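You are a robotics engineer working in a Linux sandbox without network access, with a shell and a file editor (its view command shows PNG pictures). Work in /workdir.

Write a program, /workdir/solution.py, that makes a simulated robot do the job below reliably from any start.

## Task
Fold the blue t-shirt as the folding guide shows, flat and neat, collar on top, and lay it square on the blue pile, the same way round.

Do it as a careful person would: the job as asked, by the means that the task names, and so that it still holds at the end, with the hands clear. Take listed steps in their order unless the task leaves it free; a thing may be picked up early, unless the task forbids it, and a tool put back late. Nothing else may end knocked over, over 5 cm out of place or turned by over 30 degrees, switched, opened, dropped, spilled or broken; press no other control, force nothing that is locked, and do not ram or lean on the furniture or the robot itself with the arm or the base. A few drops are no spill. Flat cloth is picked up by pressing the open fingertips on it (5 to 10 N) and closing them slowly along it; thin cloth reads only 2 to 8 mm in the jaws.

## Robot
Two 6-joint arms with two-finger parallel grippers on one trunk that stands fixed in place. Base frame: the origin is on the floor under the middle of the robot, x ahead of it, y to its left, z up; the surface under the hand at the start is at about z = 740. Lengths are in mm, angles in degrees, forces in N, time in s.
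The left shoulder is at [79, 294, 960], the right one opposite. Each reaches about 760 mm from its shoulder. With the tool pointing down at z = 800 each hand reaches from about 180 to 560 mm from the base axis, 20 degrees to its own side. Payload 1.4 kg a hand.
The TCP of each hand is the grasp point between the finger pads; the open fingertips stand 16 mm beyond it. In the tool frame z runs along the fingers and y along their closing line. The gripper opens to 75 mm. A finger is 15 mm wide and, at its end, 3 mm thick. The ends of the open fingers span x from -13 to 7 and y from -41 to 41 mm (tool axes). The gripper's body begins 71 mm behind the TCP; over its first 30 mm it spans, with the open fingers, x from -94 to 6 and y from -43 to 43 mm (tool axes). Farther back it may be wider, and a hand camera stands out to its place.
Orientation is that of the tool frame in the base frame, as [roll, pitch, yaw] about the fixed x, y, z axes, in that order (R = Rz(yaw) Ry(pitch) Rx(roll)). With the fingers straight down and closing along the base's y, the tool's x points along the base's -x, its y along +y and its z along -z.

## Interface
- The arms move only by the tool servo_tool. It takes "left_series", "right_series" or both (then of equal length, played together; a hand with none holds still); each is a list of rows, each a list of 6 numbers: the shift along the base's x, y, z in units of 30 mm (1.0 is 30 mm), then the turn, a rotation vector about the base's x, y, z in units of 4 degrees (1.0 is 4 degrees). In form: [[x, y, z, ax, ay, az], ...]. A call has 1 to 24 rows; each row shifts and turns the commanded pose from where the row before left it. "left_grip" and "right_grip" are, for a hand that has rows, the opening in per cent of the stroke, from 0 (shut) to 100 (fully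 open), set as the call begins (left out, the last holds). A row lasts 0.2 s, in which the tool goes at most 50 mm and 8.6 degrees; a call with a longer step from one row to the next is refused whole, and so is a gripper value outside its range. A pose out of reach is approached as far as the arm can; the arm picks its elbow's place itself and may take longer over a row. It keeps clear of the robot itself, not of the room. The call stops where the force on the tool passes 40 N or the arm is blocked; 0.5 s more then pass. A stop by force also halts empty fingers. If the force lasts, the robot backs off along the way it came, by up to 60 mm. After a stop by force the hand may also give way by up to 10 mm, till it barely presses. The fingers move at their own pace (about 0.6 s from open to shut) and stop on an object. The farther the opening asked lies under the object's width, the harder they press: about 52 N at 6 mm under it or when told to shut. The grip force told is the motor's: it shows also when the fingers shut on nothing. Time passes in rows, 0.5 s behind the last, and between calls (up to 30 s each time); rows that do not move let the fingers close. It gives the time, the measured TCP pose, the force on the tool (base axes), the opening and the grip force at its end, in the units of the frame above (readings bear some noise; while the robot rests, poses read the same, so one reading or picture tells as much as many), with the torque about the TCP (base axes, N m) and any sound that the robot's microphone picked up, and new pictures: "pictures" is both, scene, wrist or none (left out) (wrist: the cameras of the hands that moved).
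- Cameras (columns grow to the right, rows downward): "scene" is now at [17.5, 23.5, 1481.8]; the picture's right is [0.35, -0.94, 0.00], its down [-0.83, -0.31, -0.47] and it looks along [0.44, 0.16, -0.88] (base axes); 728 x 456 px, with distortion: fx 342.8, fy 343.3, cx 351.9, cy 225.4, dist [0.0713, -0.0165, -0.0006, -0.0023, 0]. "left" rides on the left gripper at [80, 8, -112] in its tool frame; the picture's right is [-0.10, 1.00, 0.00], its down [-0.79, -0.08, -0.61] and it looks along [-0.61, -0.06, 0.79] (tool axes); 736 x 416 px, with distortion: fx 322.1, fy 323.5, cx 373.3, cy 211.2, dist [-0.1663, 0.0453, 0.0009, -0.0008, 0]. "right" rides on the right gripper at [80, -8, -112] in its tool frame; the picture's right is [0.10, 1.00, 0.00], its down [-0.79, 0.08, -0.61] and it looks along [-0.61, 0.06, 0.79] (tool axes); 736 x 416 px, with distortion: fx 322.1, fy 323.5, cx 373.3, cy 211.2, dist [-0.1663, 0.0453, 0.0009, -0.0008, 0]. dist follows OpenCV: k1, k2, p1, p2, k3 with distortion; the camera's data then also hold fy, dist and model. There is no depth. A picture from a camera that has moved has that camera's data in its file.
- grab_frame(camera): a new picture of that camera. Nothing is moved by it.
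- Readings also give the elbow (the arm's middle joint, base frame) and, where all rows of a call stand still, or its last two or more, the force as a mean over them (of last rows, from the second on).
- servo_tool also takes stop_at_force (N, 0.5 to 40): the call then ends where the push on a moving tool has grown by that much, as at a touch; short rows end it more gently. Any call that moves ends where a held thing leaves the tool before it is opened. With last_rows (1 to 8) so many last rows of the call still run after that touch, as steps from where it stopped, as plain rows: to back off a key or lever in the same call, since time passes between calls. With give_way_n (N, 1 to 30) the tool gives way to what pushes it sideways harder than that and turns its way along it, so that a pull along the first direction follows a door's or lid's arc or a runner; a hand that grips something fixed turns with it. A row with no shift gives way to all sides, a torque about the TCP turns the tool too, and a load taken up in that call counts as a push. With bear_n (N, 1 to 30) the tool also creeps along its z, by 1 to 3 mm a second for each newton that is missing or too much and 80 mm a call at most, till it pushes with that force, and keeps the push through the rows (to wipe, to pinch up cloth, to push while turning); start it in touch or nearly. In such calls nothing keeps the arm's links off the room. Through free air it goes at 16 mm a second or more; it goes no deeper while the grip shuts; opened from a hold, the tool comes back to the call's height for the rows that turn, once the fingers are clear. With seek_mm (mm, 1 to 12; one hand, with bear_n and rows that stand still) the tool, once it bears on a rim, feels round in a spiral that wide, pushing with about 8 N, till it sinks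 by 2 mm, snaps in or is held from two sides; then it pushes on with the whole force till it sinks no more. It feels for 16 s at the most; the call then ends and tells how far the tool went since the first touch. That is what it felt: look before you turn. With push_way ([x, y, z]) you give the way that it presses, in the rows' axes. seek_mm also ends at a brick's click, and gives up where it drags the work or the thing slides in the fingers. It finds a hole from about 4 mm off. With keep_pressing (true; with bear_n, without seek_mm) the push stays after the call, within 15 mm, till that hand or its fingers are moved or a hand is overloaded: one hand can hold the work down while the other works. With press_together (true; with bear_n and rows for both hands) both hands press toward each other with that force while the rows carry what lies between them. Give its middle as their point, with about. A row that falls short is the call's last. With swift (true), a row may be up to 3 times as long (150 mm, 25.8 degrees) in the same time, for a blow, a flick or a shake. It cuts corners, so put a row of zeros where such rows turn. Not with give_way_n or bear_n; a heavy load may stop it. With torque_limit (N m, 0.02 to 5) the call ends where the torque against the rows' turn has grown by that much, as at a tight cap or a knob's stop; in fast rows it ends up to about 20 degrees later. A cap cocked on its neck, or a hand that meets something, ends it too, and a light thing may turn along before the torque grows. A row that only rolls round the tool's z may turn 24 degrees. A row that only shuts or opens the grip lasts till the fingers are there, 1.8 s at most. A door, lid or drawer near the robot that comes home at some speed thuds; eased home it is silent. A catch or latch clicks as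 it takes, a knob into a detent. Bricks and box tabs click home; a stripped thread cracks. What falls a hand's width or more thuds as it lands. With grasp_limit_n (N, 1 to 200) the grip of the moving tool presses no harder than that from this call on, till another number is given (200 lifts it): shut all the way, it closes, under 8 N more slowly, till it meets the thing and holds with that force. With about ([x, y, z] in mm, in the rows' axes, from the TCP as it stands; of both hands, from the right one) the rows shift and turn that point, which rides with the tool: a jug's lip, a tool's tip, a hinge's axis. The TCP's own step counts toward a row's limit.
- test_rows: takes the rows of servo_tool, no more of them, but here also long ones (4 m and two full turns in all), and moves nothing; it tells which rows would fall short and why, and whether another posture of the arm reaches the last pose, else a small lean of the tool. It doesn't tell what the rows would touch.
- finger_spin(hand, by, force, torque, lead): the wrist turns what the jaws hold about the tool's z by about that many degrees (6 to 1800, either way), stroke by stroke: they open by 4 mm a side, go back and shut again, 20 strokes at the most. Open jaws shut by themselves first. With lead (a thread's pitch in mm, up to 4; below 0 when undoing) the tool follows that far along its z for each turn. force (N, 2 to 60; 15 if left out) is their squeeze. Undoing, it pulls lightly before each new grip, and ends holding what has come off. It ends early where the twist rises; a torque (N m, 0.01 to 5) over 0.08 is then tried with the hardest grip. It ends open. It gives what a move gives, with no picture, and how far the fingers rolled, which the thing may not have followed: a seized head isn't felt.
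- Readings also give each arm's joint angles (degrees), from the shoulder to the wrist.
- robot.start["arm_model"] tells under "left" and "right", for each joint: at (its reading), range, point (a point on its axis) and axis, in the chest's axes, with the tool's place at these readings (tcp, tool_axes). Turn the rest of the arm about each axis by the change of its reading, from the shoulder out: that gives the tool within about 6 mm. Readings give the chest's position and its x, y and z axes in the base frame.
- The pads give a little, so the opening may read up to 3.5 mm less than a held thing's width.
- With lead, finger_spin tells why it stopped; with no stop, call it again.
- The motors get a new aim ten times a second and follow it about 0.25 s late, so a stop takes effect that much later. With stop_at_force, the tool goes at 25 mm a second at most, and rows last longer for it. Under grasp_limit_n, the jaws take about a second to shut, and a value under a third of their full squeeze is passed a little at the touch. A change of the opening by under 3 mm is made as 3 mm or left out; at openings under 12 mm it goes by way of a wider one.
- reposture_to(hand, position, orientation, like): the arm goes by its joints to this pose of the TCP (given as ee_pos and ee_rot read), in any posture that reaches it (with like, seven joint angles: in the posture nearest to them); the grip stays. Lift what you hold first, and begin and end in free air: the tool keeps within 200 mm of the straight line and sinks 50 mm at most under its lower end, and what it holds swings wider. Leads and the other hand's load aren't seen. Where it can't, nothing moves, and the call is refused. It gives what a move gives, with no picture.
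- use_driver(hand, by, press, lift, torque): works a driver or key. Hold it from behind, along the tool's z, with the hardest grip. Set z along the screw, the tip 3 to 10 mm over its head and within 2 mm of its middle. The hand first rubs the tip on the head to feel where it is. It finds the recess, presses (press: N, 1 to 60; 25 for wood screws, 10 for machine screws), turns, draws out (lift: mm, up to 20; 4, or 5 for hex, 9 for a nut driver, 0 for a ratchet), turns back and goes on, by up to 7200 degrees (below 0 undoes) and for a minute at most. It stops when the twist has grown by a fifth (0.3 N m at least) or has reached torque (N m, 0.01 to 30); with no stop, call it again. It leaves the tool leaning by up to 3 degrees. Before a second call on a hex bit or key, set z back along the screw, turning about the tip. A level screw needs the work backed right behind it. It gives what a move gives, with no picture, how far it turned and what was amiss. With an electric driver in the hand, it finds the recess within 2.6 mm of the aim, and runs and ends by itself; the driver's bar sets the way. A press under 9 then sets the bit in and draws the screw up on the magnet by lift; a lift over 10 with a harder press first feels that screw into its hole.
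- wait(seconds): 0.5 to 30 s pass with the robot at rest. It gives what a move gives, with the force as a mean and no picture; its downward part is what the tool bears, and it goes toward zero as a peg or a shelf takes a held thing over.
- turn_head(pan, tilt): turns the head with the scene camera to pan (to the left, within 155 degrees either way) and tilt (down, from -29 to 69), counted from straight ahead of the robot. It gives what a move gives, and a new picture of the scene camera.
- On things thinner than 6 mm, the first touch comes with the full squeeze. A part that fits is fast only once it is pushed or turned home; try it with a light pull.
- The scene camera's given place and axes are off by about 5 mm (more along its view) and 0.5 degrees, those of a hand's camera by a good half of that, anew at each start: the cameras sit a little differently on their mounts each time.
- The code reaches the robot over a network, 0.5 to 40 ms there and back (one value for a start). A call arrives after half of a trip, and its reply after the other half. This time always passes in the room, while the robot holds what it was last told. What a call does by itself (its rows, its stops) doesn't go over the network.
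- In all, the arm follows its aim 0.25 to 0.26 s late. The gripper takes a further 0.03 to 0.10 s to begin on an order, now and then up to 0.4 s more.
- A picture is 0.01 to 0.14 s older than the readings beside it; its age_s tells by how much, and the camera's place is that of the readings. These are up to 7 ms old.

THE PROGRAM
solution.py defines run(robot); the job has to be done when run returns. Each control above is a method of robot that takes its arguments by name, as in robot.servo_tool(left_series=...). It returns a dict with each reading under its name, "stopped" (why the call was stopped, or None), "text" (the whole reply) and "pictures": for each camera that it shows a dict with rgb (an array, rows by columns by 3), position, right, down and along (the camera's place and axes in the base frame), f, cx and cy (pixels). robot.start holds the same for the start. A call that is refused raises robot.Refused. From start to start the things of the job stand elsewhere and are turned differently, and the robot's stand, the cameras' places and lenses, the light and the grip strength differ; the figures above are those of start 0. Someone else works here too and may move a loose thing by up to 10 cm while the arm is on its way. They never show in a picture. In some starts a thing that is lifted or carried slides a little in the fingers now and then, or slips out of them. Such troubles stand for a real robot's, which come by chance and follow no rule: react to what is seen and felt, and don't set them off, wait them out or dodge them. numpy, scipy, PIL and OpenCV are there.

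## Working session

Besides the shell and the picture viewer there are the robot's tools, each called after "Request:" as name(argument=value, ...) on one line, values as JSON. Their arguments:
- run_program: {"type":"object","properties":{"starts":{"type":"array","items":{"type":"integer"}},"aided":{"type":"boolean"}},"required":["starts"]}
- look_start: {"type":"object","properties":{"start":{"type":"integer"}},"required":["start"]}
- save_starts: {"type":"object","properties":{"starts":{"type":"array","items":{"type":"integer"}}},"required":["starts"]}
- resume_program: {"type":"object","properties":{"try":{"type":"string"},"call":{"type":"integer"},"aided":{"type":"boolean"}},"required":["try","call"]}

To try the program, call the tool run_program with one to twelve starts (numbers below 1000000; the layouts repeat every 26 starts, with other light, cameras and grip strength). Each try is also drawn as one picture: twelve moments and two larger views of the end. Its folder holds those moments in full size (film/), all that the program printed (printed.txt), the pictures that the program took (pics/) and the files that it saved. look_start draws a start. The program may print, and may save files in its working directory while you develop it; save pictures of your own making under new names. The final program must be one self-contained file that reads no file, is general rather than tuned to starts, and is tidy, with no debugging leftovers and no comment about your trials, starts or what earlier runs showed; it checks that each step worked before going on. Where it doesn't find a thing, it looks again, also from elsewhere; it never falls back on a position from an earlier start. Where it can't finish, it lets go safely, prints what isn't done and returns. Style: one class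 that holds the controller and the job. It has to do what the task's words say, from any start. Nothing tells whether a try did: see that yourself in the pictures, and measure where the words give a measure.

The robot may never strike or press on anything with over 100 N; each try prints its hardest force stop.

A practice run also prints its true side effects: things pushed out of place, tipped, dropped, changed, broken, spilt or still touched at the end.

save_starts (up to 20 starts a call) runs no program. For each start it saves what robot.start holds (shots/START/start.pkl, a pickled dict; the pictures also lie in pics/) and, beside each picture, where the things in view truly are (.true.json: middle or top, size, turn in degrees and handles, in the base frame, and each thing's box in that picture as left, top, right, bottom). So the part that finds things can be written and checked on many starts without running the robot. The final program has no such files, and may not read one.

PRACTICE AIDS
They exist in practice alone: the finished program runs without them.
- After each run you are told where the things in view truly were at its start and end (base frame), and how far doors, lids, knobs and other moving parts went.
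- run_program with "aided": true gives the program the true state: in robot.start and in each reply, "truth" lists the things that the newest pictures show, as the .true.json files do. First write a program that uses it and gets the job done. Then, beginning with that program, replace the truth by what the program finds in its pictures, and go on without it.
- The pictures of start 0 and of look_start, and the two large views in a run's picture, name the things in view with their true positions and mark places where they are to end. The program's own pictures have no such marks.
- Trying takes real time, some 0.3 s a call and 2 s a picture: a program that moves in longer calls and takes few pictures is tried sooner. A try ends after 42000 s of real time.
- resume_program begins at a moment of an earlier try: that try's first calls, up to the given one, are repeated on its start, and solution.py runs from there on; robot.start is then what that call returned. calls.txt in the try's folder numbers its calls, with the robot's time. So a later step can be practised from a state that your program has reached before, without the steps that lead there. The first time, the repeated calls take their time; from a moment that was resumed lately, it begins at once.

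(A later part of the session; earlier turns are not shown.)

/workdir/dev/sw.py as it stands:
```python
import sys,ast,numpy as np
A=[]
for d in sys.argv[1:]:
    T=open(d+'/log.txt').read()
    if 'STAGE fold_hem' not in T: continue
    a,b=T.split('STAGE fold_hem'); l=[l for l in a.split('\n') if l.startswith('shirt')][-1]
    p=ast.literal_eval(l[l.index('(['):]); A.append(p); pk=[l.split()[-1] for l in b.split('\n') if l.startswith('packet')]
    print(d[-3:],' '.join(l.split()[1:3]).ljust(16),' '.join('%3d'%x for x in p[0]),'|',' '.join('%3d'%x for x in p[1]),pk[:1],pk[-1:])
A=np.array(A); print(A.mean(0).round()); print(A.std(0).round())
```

```bash
cd /workdir/dev && python3 score.py -a ../runs/100_start900; sed -n '/STAGE lay_on_pile/,$p' ../runs/100_start900/log.txt | grep -E "pinch.press|take_end|MISS|^packet|locate" | cut -c1-130; python3 nk.py ../runs/100_* | tail -13; python3 sw.py ../runs/100_* | tail -4
```

```text
100_start900 142 202x170 y  -3 rot  10 far -10 near  -7 L  11 R   1 neck  14 worst 22 top 856
100_start900 144 193x178 y   1 rot   5 far -13 near -19 L   8 R  -4 neck  15 worst 31 top 856
100_start900 146 199x170 y  -3 rot   7 far -13 near -10 L   7 R  -4 neck  14 worst 25 top 856
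100_start900 148 199x170 y  -3 rot   7 far -14 near -11 L   8 R  -3 neck  14 worst 25 top 858
100_start900 152 216x173 y  -3 rot   7 far -14 near   9 L   8 R  -1 neck  14 worst 14 top 848
100_start900 153 216x173 y  -3 rot   7 far -14 near   9 L   8 R  -1 neck  14 worst 14 top 848
100_start900 166 217x173 y  -3 rot   6 far -13 near   9 L   8 R  -2 neck  14 worst 14 top 848
packet 330,137 162deg (218+175j)
locate left (-23-37j) 0.88 offset [  0.    6.  -10.3]
locate right (-1+9j) 0.97 offset [0.  0.  4.3]
locate left (7+14j) 0.97 offset [-23.  -31.    0.9]
locate right (-2-6j) 0.97 offset [-1.   9.   9.4]
131 pinch.press l t 178.0 [432.1 178.8 758.2] off [ 1.6 -3.8  6.4] F [3.7, 1.7, 10.8] cop 4 w 5.9  
131 pinch.press r t 178.0 [387.8  49.5 758.4] off [3.1 5.8 5.7] F [3.7, 0.2, 10.9] cop 13 w 5.6  
132 take_end l t 178.9 [426.  184.4 783.6] off [-0.9 -0.7 -4.3] F [2.9, -1.1, -1.5] cop - w 5.6  
132 take_end r t 178.9 [377.   47.  781.8] off [-3.4  1.6 -6.1] F [2.5, 3.0, -1.4] cop - w 5.2  
pile 304,-181 -4deg MISS [-1. 10. 12.]
pile 304,-181 -4deg MISS [-7.  7.  9.]
pile 304,-181 -4deg MISS [-8.  7.  9.]
pile 304,-181 -4deg MISS [-8.  6.  8.]
pile 304,-181 -4deg MISS [-8.  7.  8.]
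100_758  85  95 |  86  95 |  86  99 |  98 107
100_780  99  81 |  99  79 |  95  87 | 106  83
100_862  86  88 |  86  89 |   6  93 |  93 111
100_884  95  81 | 100  81 |   5  86 | 102  86
100_898  88  83 |  80  87 |  73  93 |  78 104
100_900  86  85 | 103  82 |  96  85 | 112  84
100_903  86  89 |  86  90 |  86  91 | 107  97
100_906  86  80 |  87  82 |  86  83 |  97  88
100_914  85  90 |  84  89 |  82  95 |  89 119
100_918  89  83 |  92  81 |  91  82 | 106  93
100_919  88  90 |  87  88 |  89  89 |  97 111
100_920  92  83 |  87  87 |  86  89 |  94  97
[89.3 86.2 90.2 86.4 74.  89.9 98.8 98.9] [ 4.2  4.5  6.9  4.6 30.9  4.8  8.9 11.5]
[[77. 81. 84. 85. 85. 85. 84. 84. 83.]
 [78. 84. 84. 84. 86. 86. 85. 87. 90.]]
[[5. 5. 4. 3. 3. 3. 4. 4. 4.]
 [5. 9. 4. 5. 4. 3. 3. 4. 5.]]
```

View /tmp/a.png

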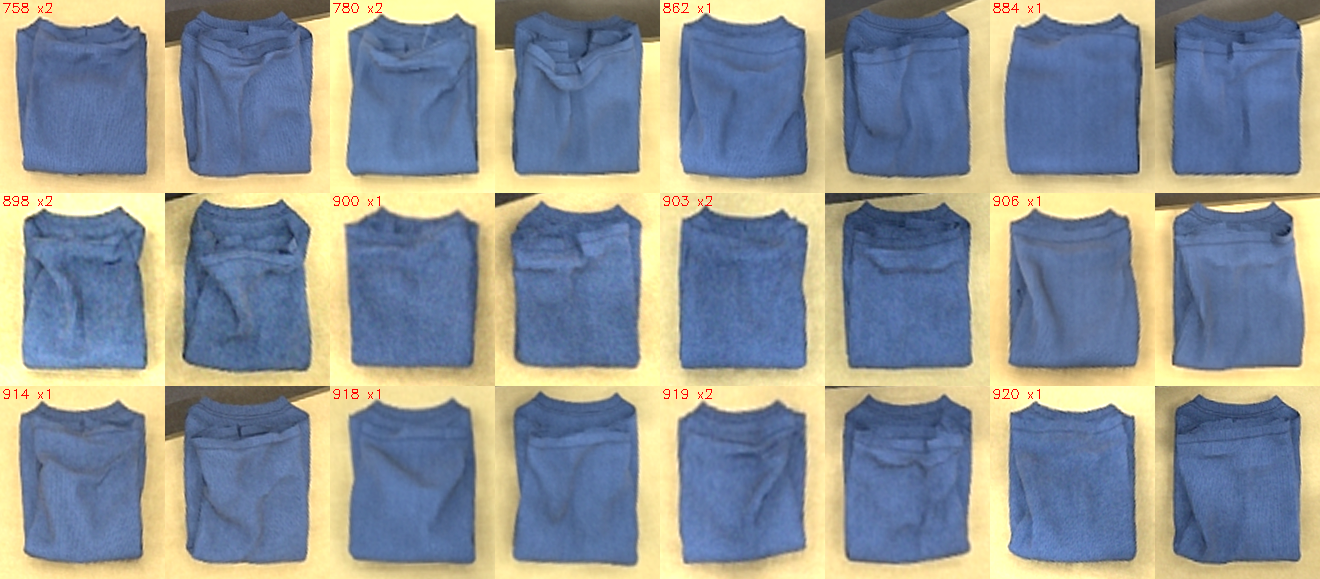

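```bash
cd /workdir/dev; ls; wc -l core.py acts.py ../solution.py; grep -n "def " acts.py | head -100
```

```text
a30.py
acts.py
acts_old.py
acts_v10.py
acts_v11.py
acts_v12.py
acts_v13.py
acts_v14.py
acts_v2.py
acts_v3.py
acts_v4.py
acts_v5.py
acts_v6.py
acts_v7.py
acts_v8.py
acts_v9.py
all.sh
bot2.py
cm.py
cm2.py
core.py
core_v10.py
core_v11.py
core_v12.py
core_v13.py
core_v14.py
core_v3.py
core_v4.py
core_v5.py
core_v6.py
core_v7.py
core_v8.py
core_v9.py
crop.py
ct.py
devtail.py
dry.py
dry2.py
e1.py
e10.py
e11.py
e12.py
e13.py
e14.py
e15.py
e16.py
e17.py
e18.py
e19.py
e2.py
e20.py
e21.py
e22.py
e23.py
e24.py
e25.py
e26.py
e27.py
e28.py
e29.py
e3.py
e30.py
e4.py
e5.py
e6.py
e7.py
e8.py
e9.py
ed.py
ends.py
fake.py
fe.py
fin.py
fin.sh
fp.py
fp2.py
fp3.py
g2.py
gd.py
hc.py
hem.py
hm.py
hm2.py
hm3.py
kin.py
lay.py
lay.sh
lib.py
mk.sh
mont.py
neck.py
nk.py
off.py
off2.py
p1.py
p2.py
p3.py
p4.py
p5.py
p6.py
pinches.py
pk.py
pks.py
pu.py
rep.py
rl.py
score.py
see.py
seq.py
sh.py
sheet.py
side.py
sl.py
slv.py
stack.py
strips.py
sw.py
t1.py
t2.py
t3.py
t4.py
tops.py
topv.py
tu.py
tv.py
tz.py
ua.py
ul.py
vis.py
zoom.py
   392 core.py
   585 acts.py
   981 ../solution.py
  1958 total
1:    def see_shirt(self):
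10:    def rim(self, side, first=-30, last=440):
16:    def on_shirt(self, side, point):
19:    def see_packet(self, heading):
33:    def see_strip(self, frame, height):
44:    def press(self, paths, force, **options):
51:    def touch(self, hands):
61:    def pinch(self, grips, bite, opening, tilt, thickness=3):
65:        def over(hand, height):
99:    def pitch_for(self, hand, place, heading, lean, pitches):
108:    def let_go(self, hands):
113:    def slide(self, places, shift, opening):
126:    def hem_x(self):
129:    def catch(self):
138:    def free_collar(self):
157:    def make_room(self, places, opening, slack):
167:    def draw_near(self):
175:    def low(self, hand, tip, height, heading, lean):
180:    def turn_in(self, hand, edge, normal, goal, goal_normal, grip, height, back=0):
200:    def draw(self, hand, shift):
204:    def lay_off(self, hand, shift):
209:    def fold_corner(self, side):
229:    def find_cuff(self, side):
240:    def fold_sleeve(self, side):
262:    def fold_side(self, side):
272:    def take_end(self, left, right, end, grip, least):
292:    def abreast(self, half, way):
295:        def place(hand, side, middle, heading, height, lean, lead=0j):
301:    def carry(self, half, way):
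305:    def carry_taut(self, half, way):
307:        def span(place):
318:    def take_hem(self):
329:    def fold_hem(self):
330:        def arc(aside=0, lead=0):
364:    def turn_round(self):
378:            def stage(height, share, back=0):
391:    def plan_push(self, goal, gap):
394:        def beside(frame, away, height):
424:    def pile_near(self, goal, slack):
427:    def push(self, above, stages, off):
445:    def shift_pile(self, goal, arrived):
464:    def take_fold(self):
476:    def laying(self, length, end, aside=0, lead=0):
484:    def pile_in_reach(self, slack):
491:    def collar_miss(self, bare):
509:    def lay_on_pile(self):
547:    def put_pile_back(self):
551:    def work(self):
568:    def give_up(self):
580:    def run(self):
```

```bash
cd /workdir/dev; cat core.py
```

```text
"""Folds the blue t-shirt as the guide shows and lays it on the blue pile.

Points on the table are complex numbers x + iy (mm). A frame is a pair (origin, heading): in the shirt's frame the real
part runs from the hem to the collar and the imaginary part to the left. Heights count from the table.
"""
from types import SimpleNamespace

import cv2
import numpy as np
from scipy.optimize import least_squares
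from scipy.spatial import cKDTree
from scipy.spatial.transform import Rotation

TABLE = 740.0
FINGERTIP = 16.0                                    # beyond the TCP
NEAREST = 208.0                                     # the least x at which a hand works clear of the robot's base
HEM_X = 218.0                                       # the least x at which the hem can be taken
HANDS = ('left', 'right')
SIDE = {'left': 1, 'right': -1}
SHOULDER = {'left': 60 + 300j, 'right': 60 - 300j}
JOINTS = [0, 1, 3, 4, 5, 6]                         # the third of the seven readings is no joint
CAMERA = np.array([80, 0, -112])                    # the parts of a hand that stand out most, in the tool's frame
WRIST = np.array([-44, 0, -130])

# The left half of the spread shirt, from the hem's corner round the sleeve to the middle of the collar.
BODY = [165j, 261 + 165j, 250 + 204j, 333 + 256j, 342 + 253j, 394 + 166j]
COLLAR = [429 + 78j, 444 + 54j, 433 + 28j, 430]
# The left half of a folded shirt, from its middle.
FOLDED = [-115, -113 + 80j, -100 + 89j, 84 + 89j, 104 + 51j, 93 + 26j, 90]
PILE_HEIGHT = 60.0
PACKET = 222 + 182j                                 # the folded shirt's length and width
PIVOT = -22 + 7j                                    # where on it a hand takes all its layers along best
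HEM_CREASE = 83                                     # the aims for the side folds, from the shirt's middle line
SLEEVE_CREASE = 91
PRINT_LEAD = 20                                     # how much nearer to the collar its print lies than on the pile
LAID_END = -90                                      # where the hands end on the pile, from its middle
HEM_END = 367                                       # where the hands end with the hem, from where it lay


class Failed(Exception):
    """A step that could not be done."""


def turn(degrees):
    return np.exp(1j * np.radians(degrees))


def unit(z):
    return z / abs(z)


def out_of(frame, points):
    return frame[0] + frame[1] * points


def into(frame, points):
    return (points - frame[0]) / frame[1]


def xy(points):
    return np.stack([np.real(points), np.imag(points)], -1)


def lifted(points, height):
    return np.stack(np.broadcast_arrays(np.real(points), np.imag(points), TABLE + height), -1)


def ring(left, right):
    return np.r_[left, np.conj(right)[::-1]]


def along(polygon, step=1.0):
    """Points all round a closed polygon."""
    return np.concatenate([np.linspace(a, b, max(1, int(abs(b - a) / step)), endpoint=False)
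                           for a, b in zip(polygon, np.roll(polygon, -1))])


def disc(radius):
    return cv2.getStructuringElement(cv2.MORPH_ELLIPSE, (2 * int(round(radius)) + 1,) * 2)


def pose(tip, height, heading, lean=0j):
    """The TCP's pose with the fingertips at a place. The fingers close across the heading; lean tells where to and by
    how many degrees they point away from straight down."""
    rotation = (Rotation.from_rotvec([np.imag(lean), -np.real(lean), 0], degrees=True)
                * Rotation.from_rotvec([0, 0, np.angle(heading)])).as_matrix() @ np.diag([-1.0, 1.0, -1.0])
    return lifted(tip, height) - FINGERTIP * rotation[:, 2], rotation


def parts(position, rotation):
    """The tip, height, heading and lean of a pose."""
    tip, fingers = position + FINGERTIP * rotation[:, 2], rotation[:, 2]
    lean = np.degrees(np.arctan2(np.hypot(*fingers[:2]), -fingers[2])) * np.exp(1j * np.arctan2(fingers[1], fingers[0]))
    roll = pose(0j, 0, 1, lean)[1].T @ rotation
    return complex(*tip[:2]), tip[2] - TABLE, complex(roll[0, 0], -roll[1, 0]), lean


class ShirtFolder:
    def __init__(self, robot):
        self.robot = robot
        self.state = robot.start
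        self.offset = {hand: np.zeros(3) for hand in HANDS}     # a hand's reading less its place as the head sees it
        self.aim = {hand: self.measured(hand) for hand in HANDS}
        self.arms = {hand: {key: np.array(value) for key, value in robot.start['arm_model'][hand].items()}
                     for hand in HANDS}
        self.chest = np.array([0.0, 0.0, robot.start['chest position'][2]])
        self.scene = self.shirt = self.packet = self.pile = None
        self.home = None                            # the pile's own place, once it has been moved
        self.pile_height = PILE_HEIGHT
        self.uppermost = 0j, 1                      # the frame of the pile's uppermost shirt in the pile's frame
        self.halves = {1: BODY, -1: BODY}           # each half's outline; None while it is being folded

    # ---- the arms' geometry ----

    def forward(self, hand, angles):
        """The tool's position and rotation, and a point on and the direction of each joint's axis."""
        arm = self.arms[hand]
        rotation, shift, points, axes = np.eye(3), self.chest - self.offset[hand], [], []
        turns = Rotation.from_rotvec(arm['axis'][JOINTS] * (angles - arm['at'][JOINTS])[:, None], degrees=True)
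        for point, axis, step in zip(arm['point'][JOINTS], arm['axis'][JOINTS], turns.as_matrix()):
            points.append(rotation @ point + shift)
            axes.append(rotation @ axis)
            shift = shift + rotation @ (point - step @ point)
            rotation = rotation @ step
        return rotation @ arm['tcp'] + shift, rotation @ arm['tool_axes'].T, np.array(points), np.array(axes)

    def solve(self, hand, poses):
        """The joint angles at the last of these poses, or None if one of them is out of easy reach."""
        low, high = self.arms[hand]['range'][JOINTS].T + np.array([[3], [-3]])
        low[2] = 20
        bearing = np.angle(complex(*poses[0][0][:2]) - SHOULDER[hand], deg=True)
        angles = np.array([-SIDE[hand] * bearing, 40, 100, 40, 90, 0])
        for position, rotation in poses:
            for _ in range(25):
                p, r, points, axes = self.forward(hand, angles)
                error = np.r_[position - p, 200 * Rotation.from_matrix(rotation @ r.T).as_rotvec()]
                if np.linalg.norm(error) < 0.5:
                    break
                jacobian = np.vstack([np.cross(axes, p - points).T, 200 * axes.T])
                step = np.degrees(np.linalg.solve(jacobian.T @ jacobian + 100 * np.eye(6), jacobian.T @ error))
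                angles = np.clip(angles + step * min(1, 25 / np.abs(step).max()), low, high)
            else:
                return None
        return angles

    def swing(self, hand, goal, start=None, steps=4):
        """Poses that lead evenly, by the joints, to a goal, from a start or else from where the hand is."""
        a, b = self.solve(hand, [start or self.aim[hand]]), self.solve(hand, [goal])
        if a is None or b is None:
            return [goal] * steps
        return [self.forward(hand, a + (b - a) * i / steps)[:2] for i in range(1, steps)] + [goal]

    def easy(self, hand, tip, height, heading, lean=0j):
        """That pose, leaning or else turned away from the shoulder as much more as the arm's reach asks for."""
        outward = unit(tip - SHOULDER[hand])
        sense = np.sign((outward / heading).imag)
        for extra in range(0, 81, 5):
            for stance in (heading, lean + extra * outward), (heading * turn(sense * min(extra, 30)), lean):
                if self.solve(hand, [pose(tip + 10 * outward, height, *stance)]) is not None:
                    return pose(tip, height, *stance)
        return pose(tip, height, heading, lean)

    # ---- motion ----

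    def measured(self, hand):
        return (self.state[hand + '_ee_pos'] - self.offset[hand],
                Rotation.from_euler('xyz', self.state[hand + '_ee_rot'], degrees=True).as_matrix())

    def lag(self, hand):
        return self.measured(hand)[0] - self.aim[hand][0]

    def correct(self, hand, error):
        self.offset[hand] = self.offset[hand] + error
        self.aim[hand] = self.aim[hand][0] - error, self.aim[hand][1]

    def holds(self, hands, least=0.9):
        return all(least < self.state[hand + '_gripper_width'] < 9.5 for hand in hands)

    def shifted(self, hand, shift=0j, rise=0):
        return self.aim[hand][0] + np.r_[xy(shift), rise], self.aim[hand][1]

    def move(self, paths, speed=245, rest=0, opening=None, pictures='none', **options):
        """Leads the hands through their poses together. Tells whether they got to the end."""
        rows, aim = {hand: [] for hand in paths}, dict(self.aim)
        for goals in zip(*paths.values()):
            steps = [np.r_[p - aim[hand][0], Rotation.from_matrix(r @ aim[hand][1].T).as_rotvec(degrees=True)]
                     for hand, (p, r) in zip(paths, goals)]
            seconds = max(max(np.linalg.norm(s[:3]) / speed, np.linalg.norm(s[3:]) / 42) for s in steps)
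            count = max(1, int(np.ceil(seconds / 0.2)))
            for hand, step, goal in zip(paths, steps, goals):
                rows[hand] += [list(step / count / [30, 30, 30, 4, 4, 4])] * count
                aim[hand] = goal
        if opening is not None:
            options.update({hand + '_grip': opening / 0.75 for hand in paths})
        rows = {hand + '_series': series + [[0] * 6] * rest for hand, series in rows.items()}
        total = len(next(iter(rows.values())))
        for first in range(0, total, 24):
            self.servo(pictures=pictures if first + 24 >= total else 'none', **options,
                       **{name: series[first:first + 24] for name, series in rows.items()})
            if self.state['stopped'] or 'out of reach' in self.state['text']:
                self.aim.update({hand: self.measured(hand) for hand in paths})
                return False
        self.aim = aim
        return True

    def servo(self, **arguments):
        self.state = self.robot.servo_tool(**arguments)

    def stay(self, hands, rows, **options):
        return self.move({hand: [self.aim[hand]] for hand in hands}, rest=rows - 1, **options)

    def park(self, hands=HANDS):
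        """Takes the hands up and aside, out of the head's view of the work; singly, if they are in each other's way."""
        places = {'left': pose(260 + 470j, 194, turn(20)), 'right': pose(200 - 600j, 194, turn(-30))}
        for group in [hands] + [[hand] for hand in hands[::-1]] + [hands]:
            paths = {}
            for hand in group:
                tip, height, heading, lean = parts(*self.aim[hand])
                up = self.easy(hand, tip, max(height, 130), heading, lean)
                paths[hand] = [up] + self.swing(hand, places[hand], up)
            if self.move(paths) and len(group) == len(hands):
                self.aim.update({hand: self.measured(hand) for hand in hands if np.linalg.norm(self.lag(hand)[:2]) > 7})
                return
        raise Failed('an arm cannot be taken aside')

    # ---- seeing ----

    @staticmethod
    def project(picture, points):
        rays = points - picture['position']
        depth = np.maximum(rays @ picture['along'], 1e-3)
        x, y = rays @ picture['right'] / depth, rays @ picture['down'] / depth
        k1, k2, p1, p2, k3 = picture['dist']
        r2 = x * x + y * y
        gain = 1 + r2 * (k1 + r2 * (k2 + r2 * k3))
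        column = picture['f'] * (x * gain + 2 * p1 * x * y + p2 * (r2 + 2 * x * x)) + picture['cx']
        row = picture['fy'] * (y * gain + p1 * (r2 + 2 * y * y) + 2 * p2 * x * y) + picture['cy']
        return [np.where(r2 < 3, value, -1e4).astype(np.float32) for value in (column, row)]

    def view(self, picture, height, corner=120 - 760j, size=760 + 1320j, grain=1.5):
        """A picture laid onto a level plane, with masks of blue cloth and bare table and the edge between them."""
        def blueness(image):
            return (image[..., 2] - image[..., 0]) / (image.sum(-1) + 15)

        grid = corner + np.arange(0, size.real, grain)[:, None] + 1j * np.arange(0, size.imag, grain)
        column, row = self.project(picture, lifted(grid, height))
        image = cv2.GaussianBlur(picture['rgb'].astype(np.float32), (0, 0), 0.7)
        counts, levels = np.histogram(blueness(image), np.arange(0.11, 0.4, 0.01))
        cloth_level = levels[counts.argmax()] + 0.005 if counts.max() > 300 else 0.2
        inside = (column > 1) & (row > 1) & (column < image.shape[1] - 2) & (row < image.shape[0] - 2)
        image = cv2.remap(image, column, row, cv2.INTER_LINEAR)
        blue, light = blueness(image) - cloth_level, image.mean(-1)
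        core = cv2.morphologyEx(np.uint8((blue > -0.11) & inside), cv2.MORPH_OPEN, disc(3 / grain))
        table = cv2.morphologyEx(np.uint8((blue < -0.285) & inside & (light > 35)), cv2.MORPH_OPEN, disc(2 / grain))
        cloth = np.uint8(blue > -0.21) & cv2.dilate(core, disc(4 / grain))
        rim = (cloth > cv2.erode(cloth, disc(1))) & (cv2.dilate(table, disc(6 / grain)) > 0)
        return SimpleNamespace(picture=picture, height=height, corner=corner, grain=grain, grid=grid, blue=blue,
                               light=light, cloth=cloth, table=table, edge=grid[rim])

    @staticmethod
    def fill(view, polygon):
        mask = np.zeros(view.cloth.shape, np.uint8)
        return cv2.fillPoly(mask, [np.int32(np.round(xy((polygon - view.corner) / view.grain)[:, ::-1]))], 1)

    @staticmethod
    def sample(view, image, points):
        index = np.float32(xy(np.atleast_2d(points - view.corner) / view.grain))
        return cv2.remap(np.float32(image), index[..., 1], index[..., 0], cv2.INTER_LINEAR)

    @staticmethod
    def fit(edge, model, frame, reaches=(20, 12, 8, 5)):
        """Moves a frame till its model lies on the edge. Also gives the share of the model that has edge on it."""
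        def moved(x):
            return frame[0] + complex(x[0], x[1]), frame[1] * turn(x[2] / 4)

        tree, x = cKDTree(xy(model)), np.zeros(3)
        for reach in reaches:
            near = edge[tree.query(xy(into(moved(x), edge)))[0] < reach]
            if len(near) < 20:
                return frame, 0.0
            x = least_squares(lambda x: np.r_[tree.query(xy(into(moved(x), near)))[0], 0.03 * x], x,
                              loss='soft_l1', f_scale=2, max_nfev=20).x
        return moved(x), np.mean(cKDTree(xy(into(moved(x), edge))).query(xy(model))[0] < 4)

    def search(self, view, outline, known, headings):
        """The frame in which an outline covers cloth best. known tells which places round the outline count."""
        grain, reach = 4 * view.grain, 340
        size, middle = int(reach / grain), complex(outline.real.max() + outline.real.min()) / 2
        image = cv2.copyMakeBorder((np.float32(view.cloth) - view.table)[::4, ::4], *[size] * 4, cv2.BORDER_CONSTANT)
        steps = np.arange(-size, size + 1) * grain
        best = (-np.inf, None)
        for heading in headings:
            shape = np.zeros((2 * size + 1,) * 2, np.uint8)
            cv2.fillPoly(shape, [np.int32(np.round(xy((outline - middle) * heading / grain)[:, ::-1])) + size], 1)
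            places = (steps[:, None] + 1j * steps) / heading + middle
            weight = (2.0 * shape - cv2.dilate(shape, disc(4))) * known(places)
            _, score, _, (j, i) = cv2.minMaxLoc(cv2.matchTemplate(image, np.float32(weight), cv2.TM_CCORR))
            if score > best[0]:
                best = score, (view.corner + grain * complex(i, j) - middle * heading, heading)
        return best[1]

    def find_print(self, view):
        """The frame of a folded shirt that lies face up, from the white words and the yellow bar under them."""
        solid = cv2.morphologyEx(view.cloth, cv2.MORPH_CLOSE, disc(20 / view.grain))
        marks = np.uint8(view.blue < -0.12) & cv2.erode(solid, disc(12 / view.grain))
        count, labels = cv2.connectedComponents(cv2.dilate(marks, disc(10 / view.grain)))
        best = (0, None)
        headings = self.pile[1] * turn(np.arange(-60, 61, 3)) if self.pile else turn(np.arange(-180, 180, 3))
        for label in range(1, count):
            mark = (labels == label) & (marks > 0)
            points = view.grid[mark]
            if not 900 < len(points) * view.grain ** 2 < 6000:
                continue
            if best[1] is None and self.pile_height > PILE_HEIGHT and abs(points.mean() - self.pile[0]) < 100:
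                ahead = into(self.pile, points).real        # by the upper word, should a ridge hide the bar
                best = 0, (points[ahead > ahead.max() - 30], self.pile[1], 13)
            blue = view.blue[mark]
            for heading in headings:
                local = into((points.mean(), heading), points)
                bar = local.real < np.percentile(local.real, 1) + 10
                score = bar.sum() * (blue[bar].mean() < blue[~bar].mean() + 0.03)
                if 65 < np.ptp(local.imag[bar]) < 105 and 50 < np.ptp(local.real) < 90 and score > best[0]:
                    best = score, (points[bar], heading, 65)
        if best[1] is None:
            return None
        line, heading, to_middle = best[1]
        heading = heading * np.sqrt(unit(-np.sum(((line - line.mean()) / heading) ** 2)))
        return line.mean() + (to_middle - 5j) * heading, heading

    def pile_mask(self, view):
        """What the pile hides in a view."""
        eye = view.picture['position'] - [0, 0, TABLE]
        foot, outline = complex(*eye[:2]), out_of(self.pile, ring(FOLDED, FOLDED))
        rings = [foot + (outline - foot) * (eye[2] - view.height) / max(eye[2] - height, 10)
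                 for height in (0, self.pile_height)]
        hull = cv2.convexHull(np.float32(xy(np.concatenate(rings))))[:, 0]
        return cv2.dilate(self.fill(view, hull[:, 0] + 1j * hull[:, 1]), disc(14 / view.grain))

    def look(self, height=3):
        """A new view of the table from the head, with the pile blanked out. Tells whether the pile was seen."""
        picture = self.robot.grab_frame(camera='scene')['pictures']['scene']
        seen = self.find_print(self.view(picture, self.pile_height, grain=2))
        if seen:
            self.pile = out_of(seen, into(self.uppermost, 0)), seen[1] / self.uppermost[1]
        view = self.scene = self.view(picture, height)
        if self.pile:
            pile = self.pile_mask(view)
            view.bare = view.cloth & (1 - pile)
            view.edge = view.edge[self.sample(view, pile, view.edge)[0] == 0]
        return seen is not None

    def table_edge(self):
        """The x of the table's near edge."""
        table = (self.scene.table > 0) & (abs(self.scene.grid.imag) < 350)
        bright = self.scene.light > 0.7 * np.median(self.scene.light[table])
        return np.percentile(self.scene.grid.real[table & bright], 0.5)

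    def find_shirt(self):
        """Finds the shirt's frame in the newest view, by those parts of its outline that are known."""
        def known(points):
            return np.all([(side * points.imag < 60) | (half is not None) for side, half in self.halves.items()], 0)

        outline = ring(*[list(self.halves[side] or [90j]) + COLLAR for side in (1, -1)])
        model = along(outline)
        model, share = model[known(model)], 0
        if self.shirt:
            frame, share = self.fit(self.scene.edge, model, self.shirt)
        if share < 0.7:
            headings = self.shirt[1] * turn(np.arange(-36, 37, 6)) if self.shirt else turn(np.arange(-180, 180, 6))
            other, better = self.fit(self.scene.edge, model, self.search(self.scene, outline, known, headings))
            if better > share:
                frame, share = other, better
        if share > 0.4:
            self.shirt = frame
        return share

    def locate(self, hand, picture, point):
        """Matches a hand's picture with the head's round a point: the shift between them, and how well they agree."""
        def signed(view):
            return np.where(view.cloth, 1.0, -1.0 * cv2.dilate(view.table, disc(3)))

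        size, slack = 60, 45
        near = self.view({**picture, 'position': picture['position'] - self.offset[hand]}, self.scene.height,
                         point - size * (1 + 1j), (2 * size + 0.5) * (1 + 1j), 1)
        bell = np.exp(-0.5 * (np.arange(-size, size + 1) / 30) ** 2)
        patch = np.float32(signed(near) * (1 - self.pile_mask(near)) * np.outer(bell, bell))
        steps = np.arange(-size - slack, size + slack + 1)
        far = self.sample(self.scene, signed(self.scene), point + steps[:, None] + 1j * steps)
        shifts = np.arange(-slack, slack + 1)[:, None] + 1j * np.arange(-slack, slack + 1)
        scores = cv2.matchTemplate(cv2.GaussianBlur(far, (0, 0), 1.5), patch, cv2.TM_CCORR) - 0.3 * abs(shifts) ** 2
        return -shifts.flat[scores.argmax()], scores.max() / max(np.abs(patch).sum(), 500)
```

```bash
cd /workdir/dev; sed -n 1,300p acts.py
```

```text
    def see_shirt(self):
        """Finds the shirt and the pile, with the head turned another way if need be."""
        for pan, tilt in ((15, 55), (-30, 55), (0, 45), (-8, 62)):
            self.look()
            if self.pile and self.find_shirt() > 0.4:
                return
            self.state = self.robot.turn_head(pan=pan, tilt=tilt)
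        raise Failed('the shirt or the pile is not to be seen')

    def rim(self, side, first=-30, last=440):
        """The edge of one half of the shirt, in the shirt's frame and mirrored to the left."""
        points = into(self.shirt, self.scene.edge)
        points = points.real + 1j * side * points.imag
        return points[(points.real > first) & (points.real < last) & (points.imag > 40) & (points.imag < 290)]

    def on_shirt(self, side, point):
        return out_of(self.shirt, complex(point.real, side * point.imag))

    def see_packet(self, heading):
        """Finds the folded shirt on the table: its frame near a heading, its size, and its cloth in that frame."""
        self.look(4)
        mask = cv2.morphologyEx(self.scene.bare, cv2.MORPH_OPEN, disc(3))
        count, labels, stats, _ = cv2.connectedComponentsWithStats(mask)
        if count < 2:
            raise Failed('the folded shirt is not to be seen')
        cloth = self.scene.grid[labels == 1 + stats[1:, cv2.CC_STAT_AREA].argmax()]
        (x, y), _, angle = cv2.minAreaRect(np.float32(xy(cloth)))
        frame = complex(x, y), max(turn(angle + np.arange(4) * 90), key=lambda h: (h / heading).real)
        low, high = [complex(*np.percentile(xy(into(frame, cloth)), share, 0)) for share in (3, 97)]
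        frame = out_of(frame, (low + high) / 2), frame[1]
        self.packet = SimpleNamespace(frame=frame, size=(high - low) / 0.94, cloth=into(frame, cloth))

    def see_strip(self, frame, height):
        """The cloth that lies along the axis of a frame, in that frame."""
        self.look(height)
        cloth = into(frame, self.scene.grid[cv2.morphologyEx(self.scene.bare, cv2.MORPH_OPEN, disc(2)) > 0])
        cloth = cloth[(abs(cloth.imag) < 160) & (cloth.real < 425)]
        if len(cloth) < 1000:
            raise Failed('the shirt is not to be seen')
        return cloth

    # ---- handling cloth ----

    def press(self, paths, force, **options):
        """Leads the hands through their poses while they bear down on what is under them."""
        done = self.move(paths, bear_n=force, push_way=[0, 0, -1], **options)
        for hand in paths:
            self.aim[hand] = self.shifted(hand, rise=self.measured(hand)[0][2] - self.aim[hand][0][2] - 4 * done)
        return done

    def touch(self, hands):
        """Lowers the hands, step by step, till they rest on what is under them."""
        for _ in range(16):
            loads = {hand: self.state[hand + '_ft_force'][2] for hand in hands}
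            hands = [hand for hand, load in loads.items() if not 5 < load < 15]
            if not hands:
                return True
            self.move({hand: [self.shifted(hand, rise=np.clip((loads[hand] - 10) / 3, -3, 1.5))] for hand in hands})
        return False

    def pinch(self, grips, bite, opening, tilt, thickness=3):
        """Pinches cloth by an edge: one finger pins it, bite away from the edge, and the other one comes in to it,
        kept low by the tilt. grips gives each hand's (edge, outward normal, heading, pitch). Gives the places that
        are pinned, or None if the cloth is not there as the head saw it."""
        def over(hand, height):
            edge, normal, heading, pitch = grips[hand]
            return pose(edge - normal * (bite - half.real), level + height, heading, pitch * heading - tilt * normal)

        half = opening / 2 * turn(tilt)
        level = max(half.imag + 1, thickness - half.imag)
        paths = {hand: self.swing(hand, self.easy(hand, *parts(*over(hand, 110)))) + [over(hand, 24)] for hand in grips}
        if not self.move(paths, opening=opening, pictures='wrist'):
            return None
        pictures = self.state['pictures']
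        lags = {hand: self.lag(hand) * [0.5, 0.5, 1] for hand in grips}
        for touched in (False, True):               # the felt height of the table sharpens what the pictures tell
            found = {hand: self.locate(hand, pictures[hand], grip[0]) for hand, grip in grips.items()}
            if min(match for _, match in found.values()) < 0.75:
                return None
            for hand, (shift, _) in found.items():
                self.correct(hand, np.r_[xy(shift), 0])
            if touched and max(abs(shift) for shift, _ in found.values()) < 6:
                break
            paths = {hand: [self.shifted(hand, rise=16), over(hand, 16)] * touched for hand in grips}
            for hand in grips:
                position, rotation = over(hand, 4 if touched else 12)
                paths[hand].append((position - lags[hand], rotation))
            if not (self.move(paths, speed=100) and self.touch(grips)):
                return None
            for hand in grips:
                self.correct(hand, [0, 0, parts(*self.measured(hand))[1] - level])
        places = {hand: parts(*self.measured(hand))[0] - grip[1] * half.real for hand, grip in grips.items()}
        paths = {hand: [self.shifted(hand, heading * 3 * (pitch < 0) - normal * half.real, -0.6 * half.imag)]
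                 for hand, (_, normal, heading, pitch) in grips.items()}
        if not (self.press(paths, 11, speed=40, opening=0, rest=1, grasp_limit_n=45) and self.holds(grips, -1)):
            self.stay(grips, 2, opening=0, grasp_limit_n=200)
        return places

    def pitch_for(self, hand, place, heading, lean, pitches):
        """The first of these pitches at which a hand reaches a place on the table, if any."""
        beyond = place + 15 * unit(place - SHOULDER[hand])
        for pitch in pitches:
            descent = [pose(beyond, height, heading, lean + pitch * heading) for height in (30, 0)]
            if self.solve(hand, descent) is not None:
                return pitch
        return None

    def let_go(self, hands):
        self.stay(hands, 1, opening=max(22, *[min(75, self.state[hand + '_gripper_width']) for hand in hands]))
        self.move({hand: [self.easy(hand, *parts(*self.shifted(hand, rise=45)))] for hand in hands}, speed=100)
        self.park(hands)

    def slide(self, places, shift, opening):
        """Presses open fingertips on the shirt and draws it along the table."""
        paths = {}
        for hand, place in places.items():
            far = max(place, place + shift, key=lambda point: abs(point - SHOULDER[hand]))
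            stance = parts(*self.easy(hand, far, 0, unit(far - SHOULDER[hand])))[2:]
            paths[hand] = self.swing(hand, self.easy(hand, place, 70, *stance)) + [pose(place, 11, *stance)]
        if self.move(paths, opening=opening) and self.touch(places):
            self.press({hand: [self.shifted(hand, shift)] for hand in places}, 6, speed=60)
        self.park(list(places))
        self.shirt = self.shirt[0] + 0.7 * shift, self.shirt[1]
        self.see_shirt()

    def hem_x(self):
        return min(self.on_shirt(side, 80j).real + self.offset[hand][0] for hand, side in SIDE.items())

    def catch(self):
        """A place on the foot of what stands on the tips of the collar, if anything does."""
        other = cv2.morphologyEx(1 - (self.scene.table | self.scene.cloth), cv2.MORPH_OPEN, disc(8))
        other = into(self.shirt, self.scene.grid[other > 0])
        other = other[(abs(other.real - 460) < 60) & (abs(other.imag) < 200)]
        if abs(other.real + 1j * abs(other.imag) - COLLAR[1]).min(initial=np.inf) > 8.5:
            return None
        return out_of(self.shirt, other[(other.real + abs(other.imag - other.imag.mean())).argmin()])

    def free_collar(self):
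        """Holds the shirt down and eases the guide off its collar, which would drag it along."""
        foot = self.catch()
        for depth in (24, 36):
            if self.catch() is None:
                return
            pusher, holder = sorted(HANDS, key=lambda hand: abs(foot - SHOULDER[hand]))
            hem = self.on_shirt(SIDE[holder], 55 + 45j)
            hover, hold = [self.easy(holder, hem, height, self.shirt[1]) for height in (70, 11)]
            height, *stance = self.low(pusher, foot + depth, 20, unit(foot - SHOULDER[pusher]), 0j)
            push = [pose(foot + 0.3 * (height - 20) + step, height, *stance) for step in (-20, depth, -20)]
            above = self.easy(pusher, foot - 20, height + 40, *stance)
            if (self.move({holder: self.swing(holder, hover) + [hold]}, opening=75) and self.touch([holder])
                    and self.move({pusher: self.swing(pusher, above)}, opening=60)):
                self.move({pusher: push}, speed=60)
            self.park([pusher])
            self.park([holder])
            self.see_shirt()

    def make_room(self, places, opening, slack):
        """Draws the shirt away, by places near its shoulders, if its hem lies too near the robot's base."""
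        for allowed in (slack, 7):
            short = HEM_X - self.hem_x()
            if short <= allowed:
                return
            points = [out_of(self.shirt, place) for place in places]
            hands = HANDS if len(points) == 2 else [HANDS[int(points[0].imag < 0)]]
            self.slide(dict(zip(hands, points)), short + 5, opening)

    def draw_near(self):
        """Draws the spread shirt nearer, by places near its hem, if it lies far."""
        spare = self.hem_x() - max(HEM_X + 25, self.table_edge() + 25)
        if spare > 25:
            self.slide({hand: self.on_shirt(side, 50 + 115j) for hand, side in SIDE.items()}, -spare, 50)

    # ---- sides and sleeves in ----

    def low(self, hand, tip, height, heading, lean):
        """A pose just over the cloth, leaning as its reach asks for and high enough for the hand's camera."""
        heading, lean = parts(*self.easy(hand, tip, 50, heading, lean))[2:]
        return max(height, 40 - pose(tip, 0, heading, lean)[1][2] @ CAMERA), heading, lean

    def turn_in(self, hand, edge, normal, goal, goal_normal, grip, height, back=0):
        """Takes the cloth by an edge and carries that edge over to a goal, like a page. Tells whether it got there."""
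        place = edge - normal * (grip[0] - grip[1] / 2)
        heading, last = [1j * n * np.sign((1j * n).real) for n in (normal, goal_normal)]
        pitches = np.interp(place.real, [200, 290], [-18, 0]), 0, 10, 20, 30, 36, 42
        pitch = self.pitch_for(hand, place, heading, -grip[2] * normal, pitches)
        places = None if pitch is None else self.pinch({hand: (edge, normal, heading, pitch)}, *grip)
        if places is None or not self.holds([hand]):
            return False
        start = places[hand]
        end = out_of((goal, goal_normal), np.conj(into((edge, normal), start)))
        drop, _, lean = self.low(hand, end + 15 * goal_normal, height, last, min(pitch, 0) * last - back * goal_normal)
        way, path = (end - start) / self.shirt[1], []
        for share in np.arange(1, 11) / 10:
            gone = complex(way.real * min(1, 3 * share), way.imag * (0.35 * (1 - np.cos(np.pi * share)) + 0.3 * share))
            arch = 0.4 * abs(way) * np.sin(np.pi * share) + drop * share
            path.append(self.easy(hand, start + self.shirt[1] * gone, arch, heading * (last / heading) ** share,
                                  pitch * heading * (1 - share) + lean * share))
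        return self.move({hand: path}, speed=200) and self.holds([hand], 0.5)

    def draw(self, hand, shift):
        tip, *stance = parts(*self.shifted(hand, shift))
        self.move({hand: [pose(tip, *self.low(hand, tip, *stance))]}, speed=120)

    def lay_off(self, hand, shift):
        """Lets an edge go and brushes it down."""
        self.stay([hand], 1, opening=22)
        self.draw(hand, shift)

    def fold_corner(self, side):
        hand = HANDS[side < 0]
        for bite, opening, tilt in ((26, 36, 3), (28, 42, 7), (35, 30, 0), (32, 48, 4), (44, 40, 2), (0, 0, 0)):
            corner = max(self.rim(side, -30, 90), key=lambda point: point.imag - 0.4 * point.real, default=0j)
            if corner.imag < 118 and self.halves[side] is None:
                return
            if not opening:
                raise Failed('the hem\'s corner cannot be folded in')
            outward = 1j * side * self.shirt[1]
            tab = max(16, NEAREST - self.on_shirt(side, 165j).real, NEAREST - self.on_shirt(side, 30j).real)
            edge = self.on_shirt(side, corner + 6 - 4j if corner.real > 20 and corner.imag < 158 else tab + 165j)
            gap = abs(along(out_of(self.pile, ring(FOLDED, FOLDED))) - edge).min()
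            grip = max(bite, opening + 34 - gap), opening, tilt
            goal = self.on_shirt(side, tab + 1j * (2 * HEM_CREASE - 165))
            if self.turn_in(hand, edge, outward, goal, -outward, grip, 24, 10):
                self.lay_off(hand, -15 * outward)
            self.let_go([hand])
            self.halves[side] = None
            self.see_shirt()

    def find_cuff(self, side):
        """A point on the cuff near its outer end, and the cuff's direction, in the terms of rim."""
        rim, cuff = self.rim(side, 170, 400), unit(BODY[2] - BODY[3])
        tip = max(rim, key=lambda point: point.imag + 0.15 * point.real, default=0j)
        gap = abs(rim - tip)
        hem = rim[(gap > 18) & (gap < 80) & (rim.real < tip.real - 0.5 * gap)]
        if len(hem) < 10:
            return BODY[3] + 31 * cuff, cuff
        run = cuff * np.sqrt(unit(np.sum(((hem - hem.mean()) / cuff) ** 2)))
        return hem.mean() + run * (((tip - hem.mean()) / run).real + 35), run

    def fold_sleeve(self, side):
        hand, cuff = HANDS[side < 0], unit(BODY[2] - BODY[3])
        for grip in ((16, 28, 0), (18, 30, 0), (24, 38, 6), (35, 30, 0)):
            edge, run = self.find_cuff(side)
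            goal = np.conj(BODY[3] + 35 * cuff) + 2j * (SLEEVE_CREASE + 14)
            origin, inward = self.shirt[0], -1j * side * self.shirt[1]
            skew = turn(np.interp(abs(self.on_shirt(side, edge) - SHOULDER[hand]), [520, 620], [0, -45]))
            normal, last = [self.on_shirt(side, n) - origin for n in (-1j * run * skew, np.conj(-1j * cuff * skew))]
            edge, goal = self.on_shirt(side, edge), self.on_shirt(side, goal)
            if self.turn_in(hand, edge, normal, goal, last, grip, 34 - 7 * side):
                self.look()
                rim = self.rim(side, 190, 410)
                widths = (rim.imag + 0.08 * (400 - rim.real))[rim.imag < 140]
                slack = 2 * (np.percentile(widths, 70) - SLEEVE_CREASE) if len(widths) > 10 else 30
                self.draw(hand, np.clip(slack, 14, 50) * inward)
                self.lay_off(hand, 15 * inward)
            self.let_go([hand])
            self.see_shirt()
            if np.sum(self.rim(side, 170, 400).imag > 170) < 15:
                return
        raise Failed('a sleeve cannot be folded in')

    def fold_side(self, side):
        self.fold_corner(side)
        self.fold_sleeve(side)
        self.fold_corner(side)                      # in case it fell back
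        rim = self.rim(side, 20, 400)
        slope, width = np.polyfit(rim.real, rim.imag, 1) if len(rim) > 50 else (0, SLEEVE_CREASE)
        self.halves[side] = [1j * width, 420 + 1j * (width + 420 * slope)]

    # ---- hem up to the collar ----

    def take_end(self, left, right, end, grip, least):
        """Pinches the near (-1) or far (1) end of the cloth at two places and tries the grips with a small lift.
        Gives their middle and half their distance, or None."""
        across, grips = unit(left - right), {}
        normal = -1j * end * across
        for (hand, side), edge in zip(SIDE.items(), (left, right)):
            pitch = self.pitch_for(hand, edge - normal * (grip[0] - grip[1] / 2), -side * across, -grip[2] * normal,
                                   (25 if abs(left - right) > 134 else 30, 30, 34, 38, 42))
            if pitch is None:
                return None
            grips[hand] = edge, normal, -side * across, pitch
        places = self.pinch(grips, *grip)
        if places and self.holds(HANDS, least):
            middle, half = (places['left'] + places['right']) / 2, abs(places['left'] - places['right']) / 2
            up, down = [self.abreast(half, [(middle, -1j * across, height, 0)]) for height in (34, 12)]
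            if self.move(up, speed=150) and self.holds(HANDS, 0.8 * least):
                return middle, half
            self.move(down, speed=150)
        return self.let_go(HANDS)

    def abreast(self, half, way):
        """Poses of the hands side by side. Each step of the way is (middle, heading, height, forward lean) and may
        add by how much the left hand leads (forward + i up) and the right one lags."""
        def place(hand, side, middle, heading, height, lean, lead=0j):
            return self.easy(hand, middle + side * (lead.real + 1j * half) * heading, height + side * lead.imag,
                             -1j * side * heading, (lean - 30j * side) * heading)

        return {hand: [place(hand, side, *step) for step in way] for hand, side in SIDE.items()}
```

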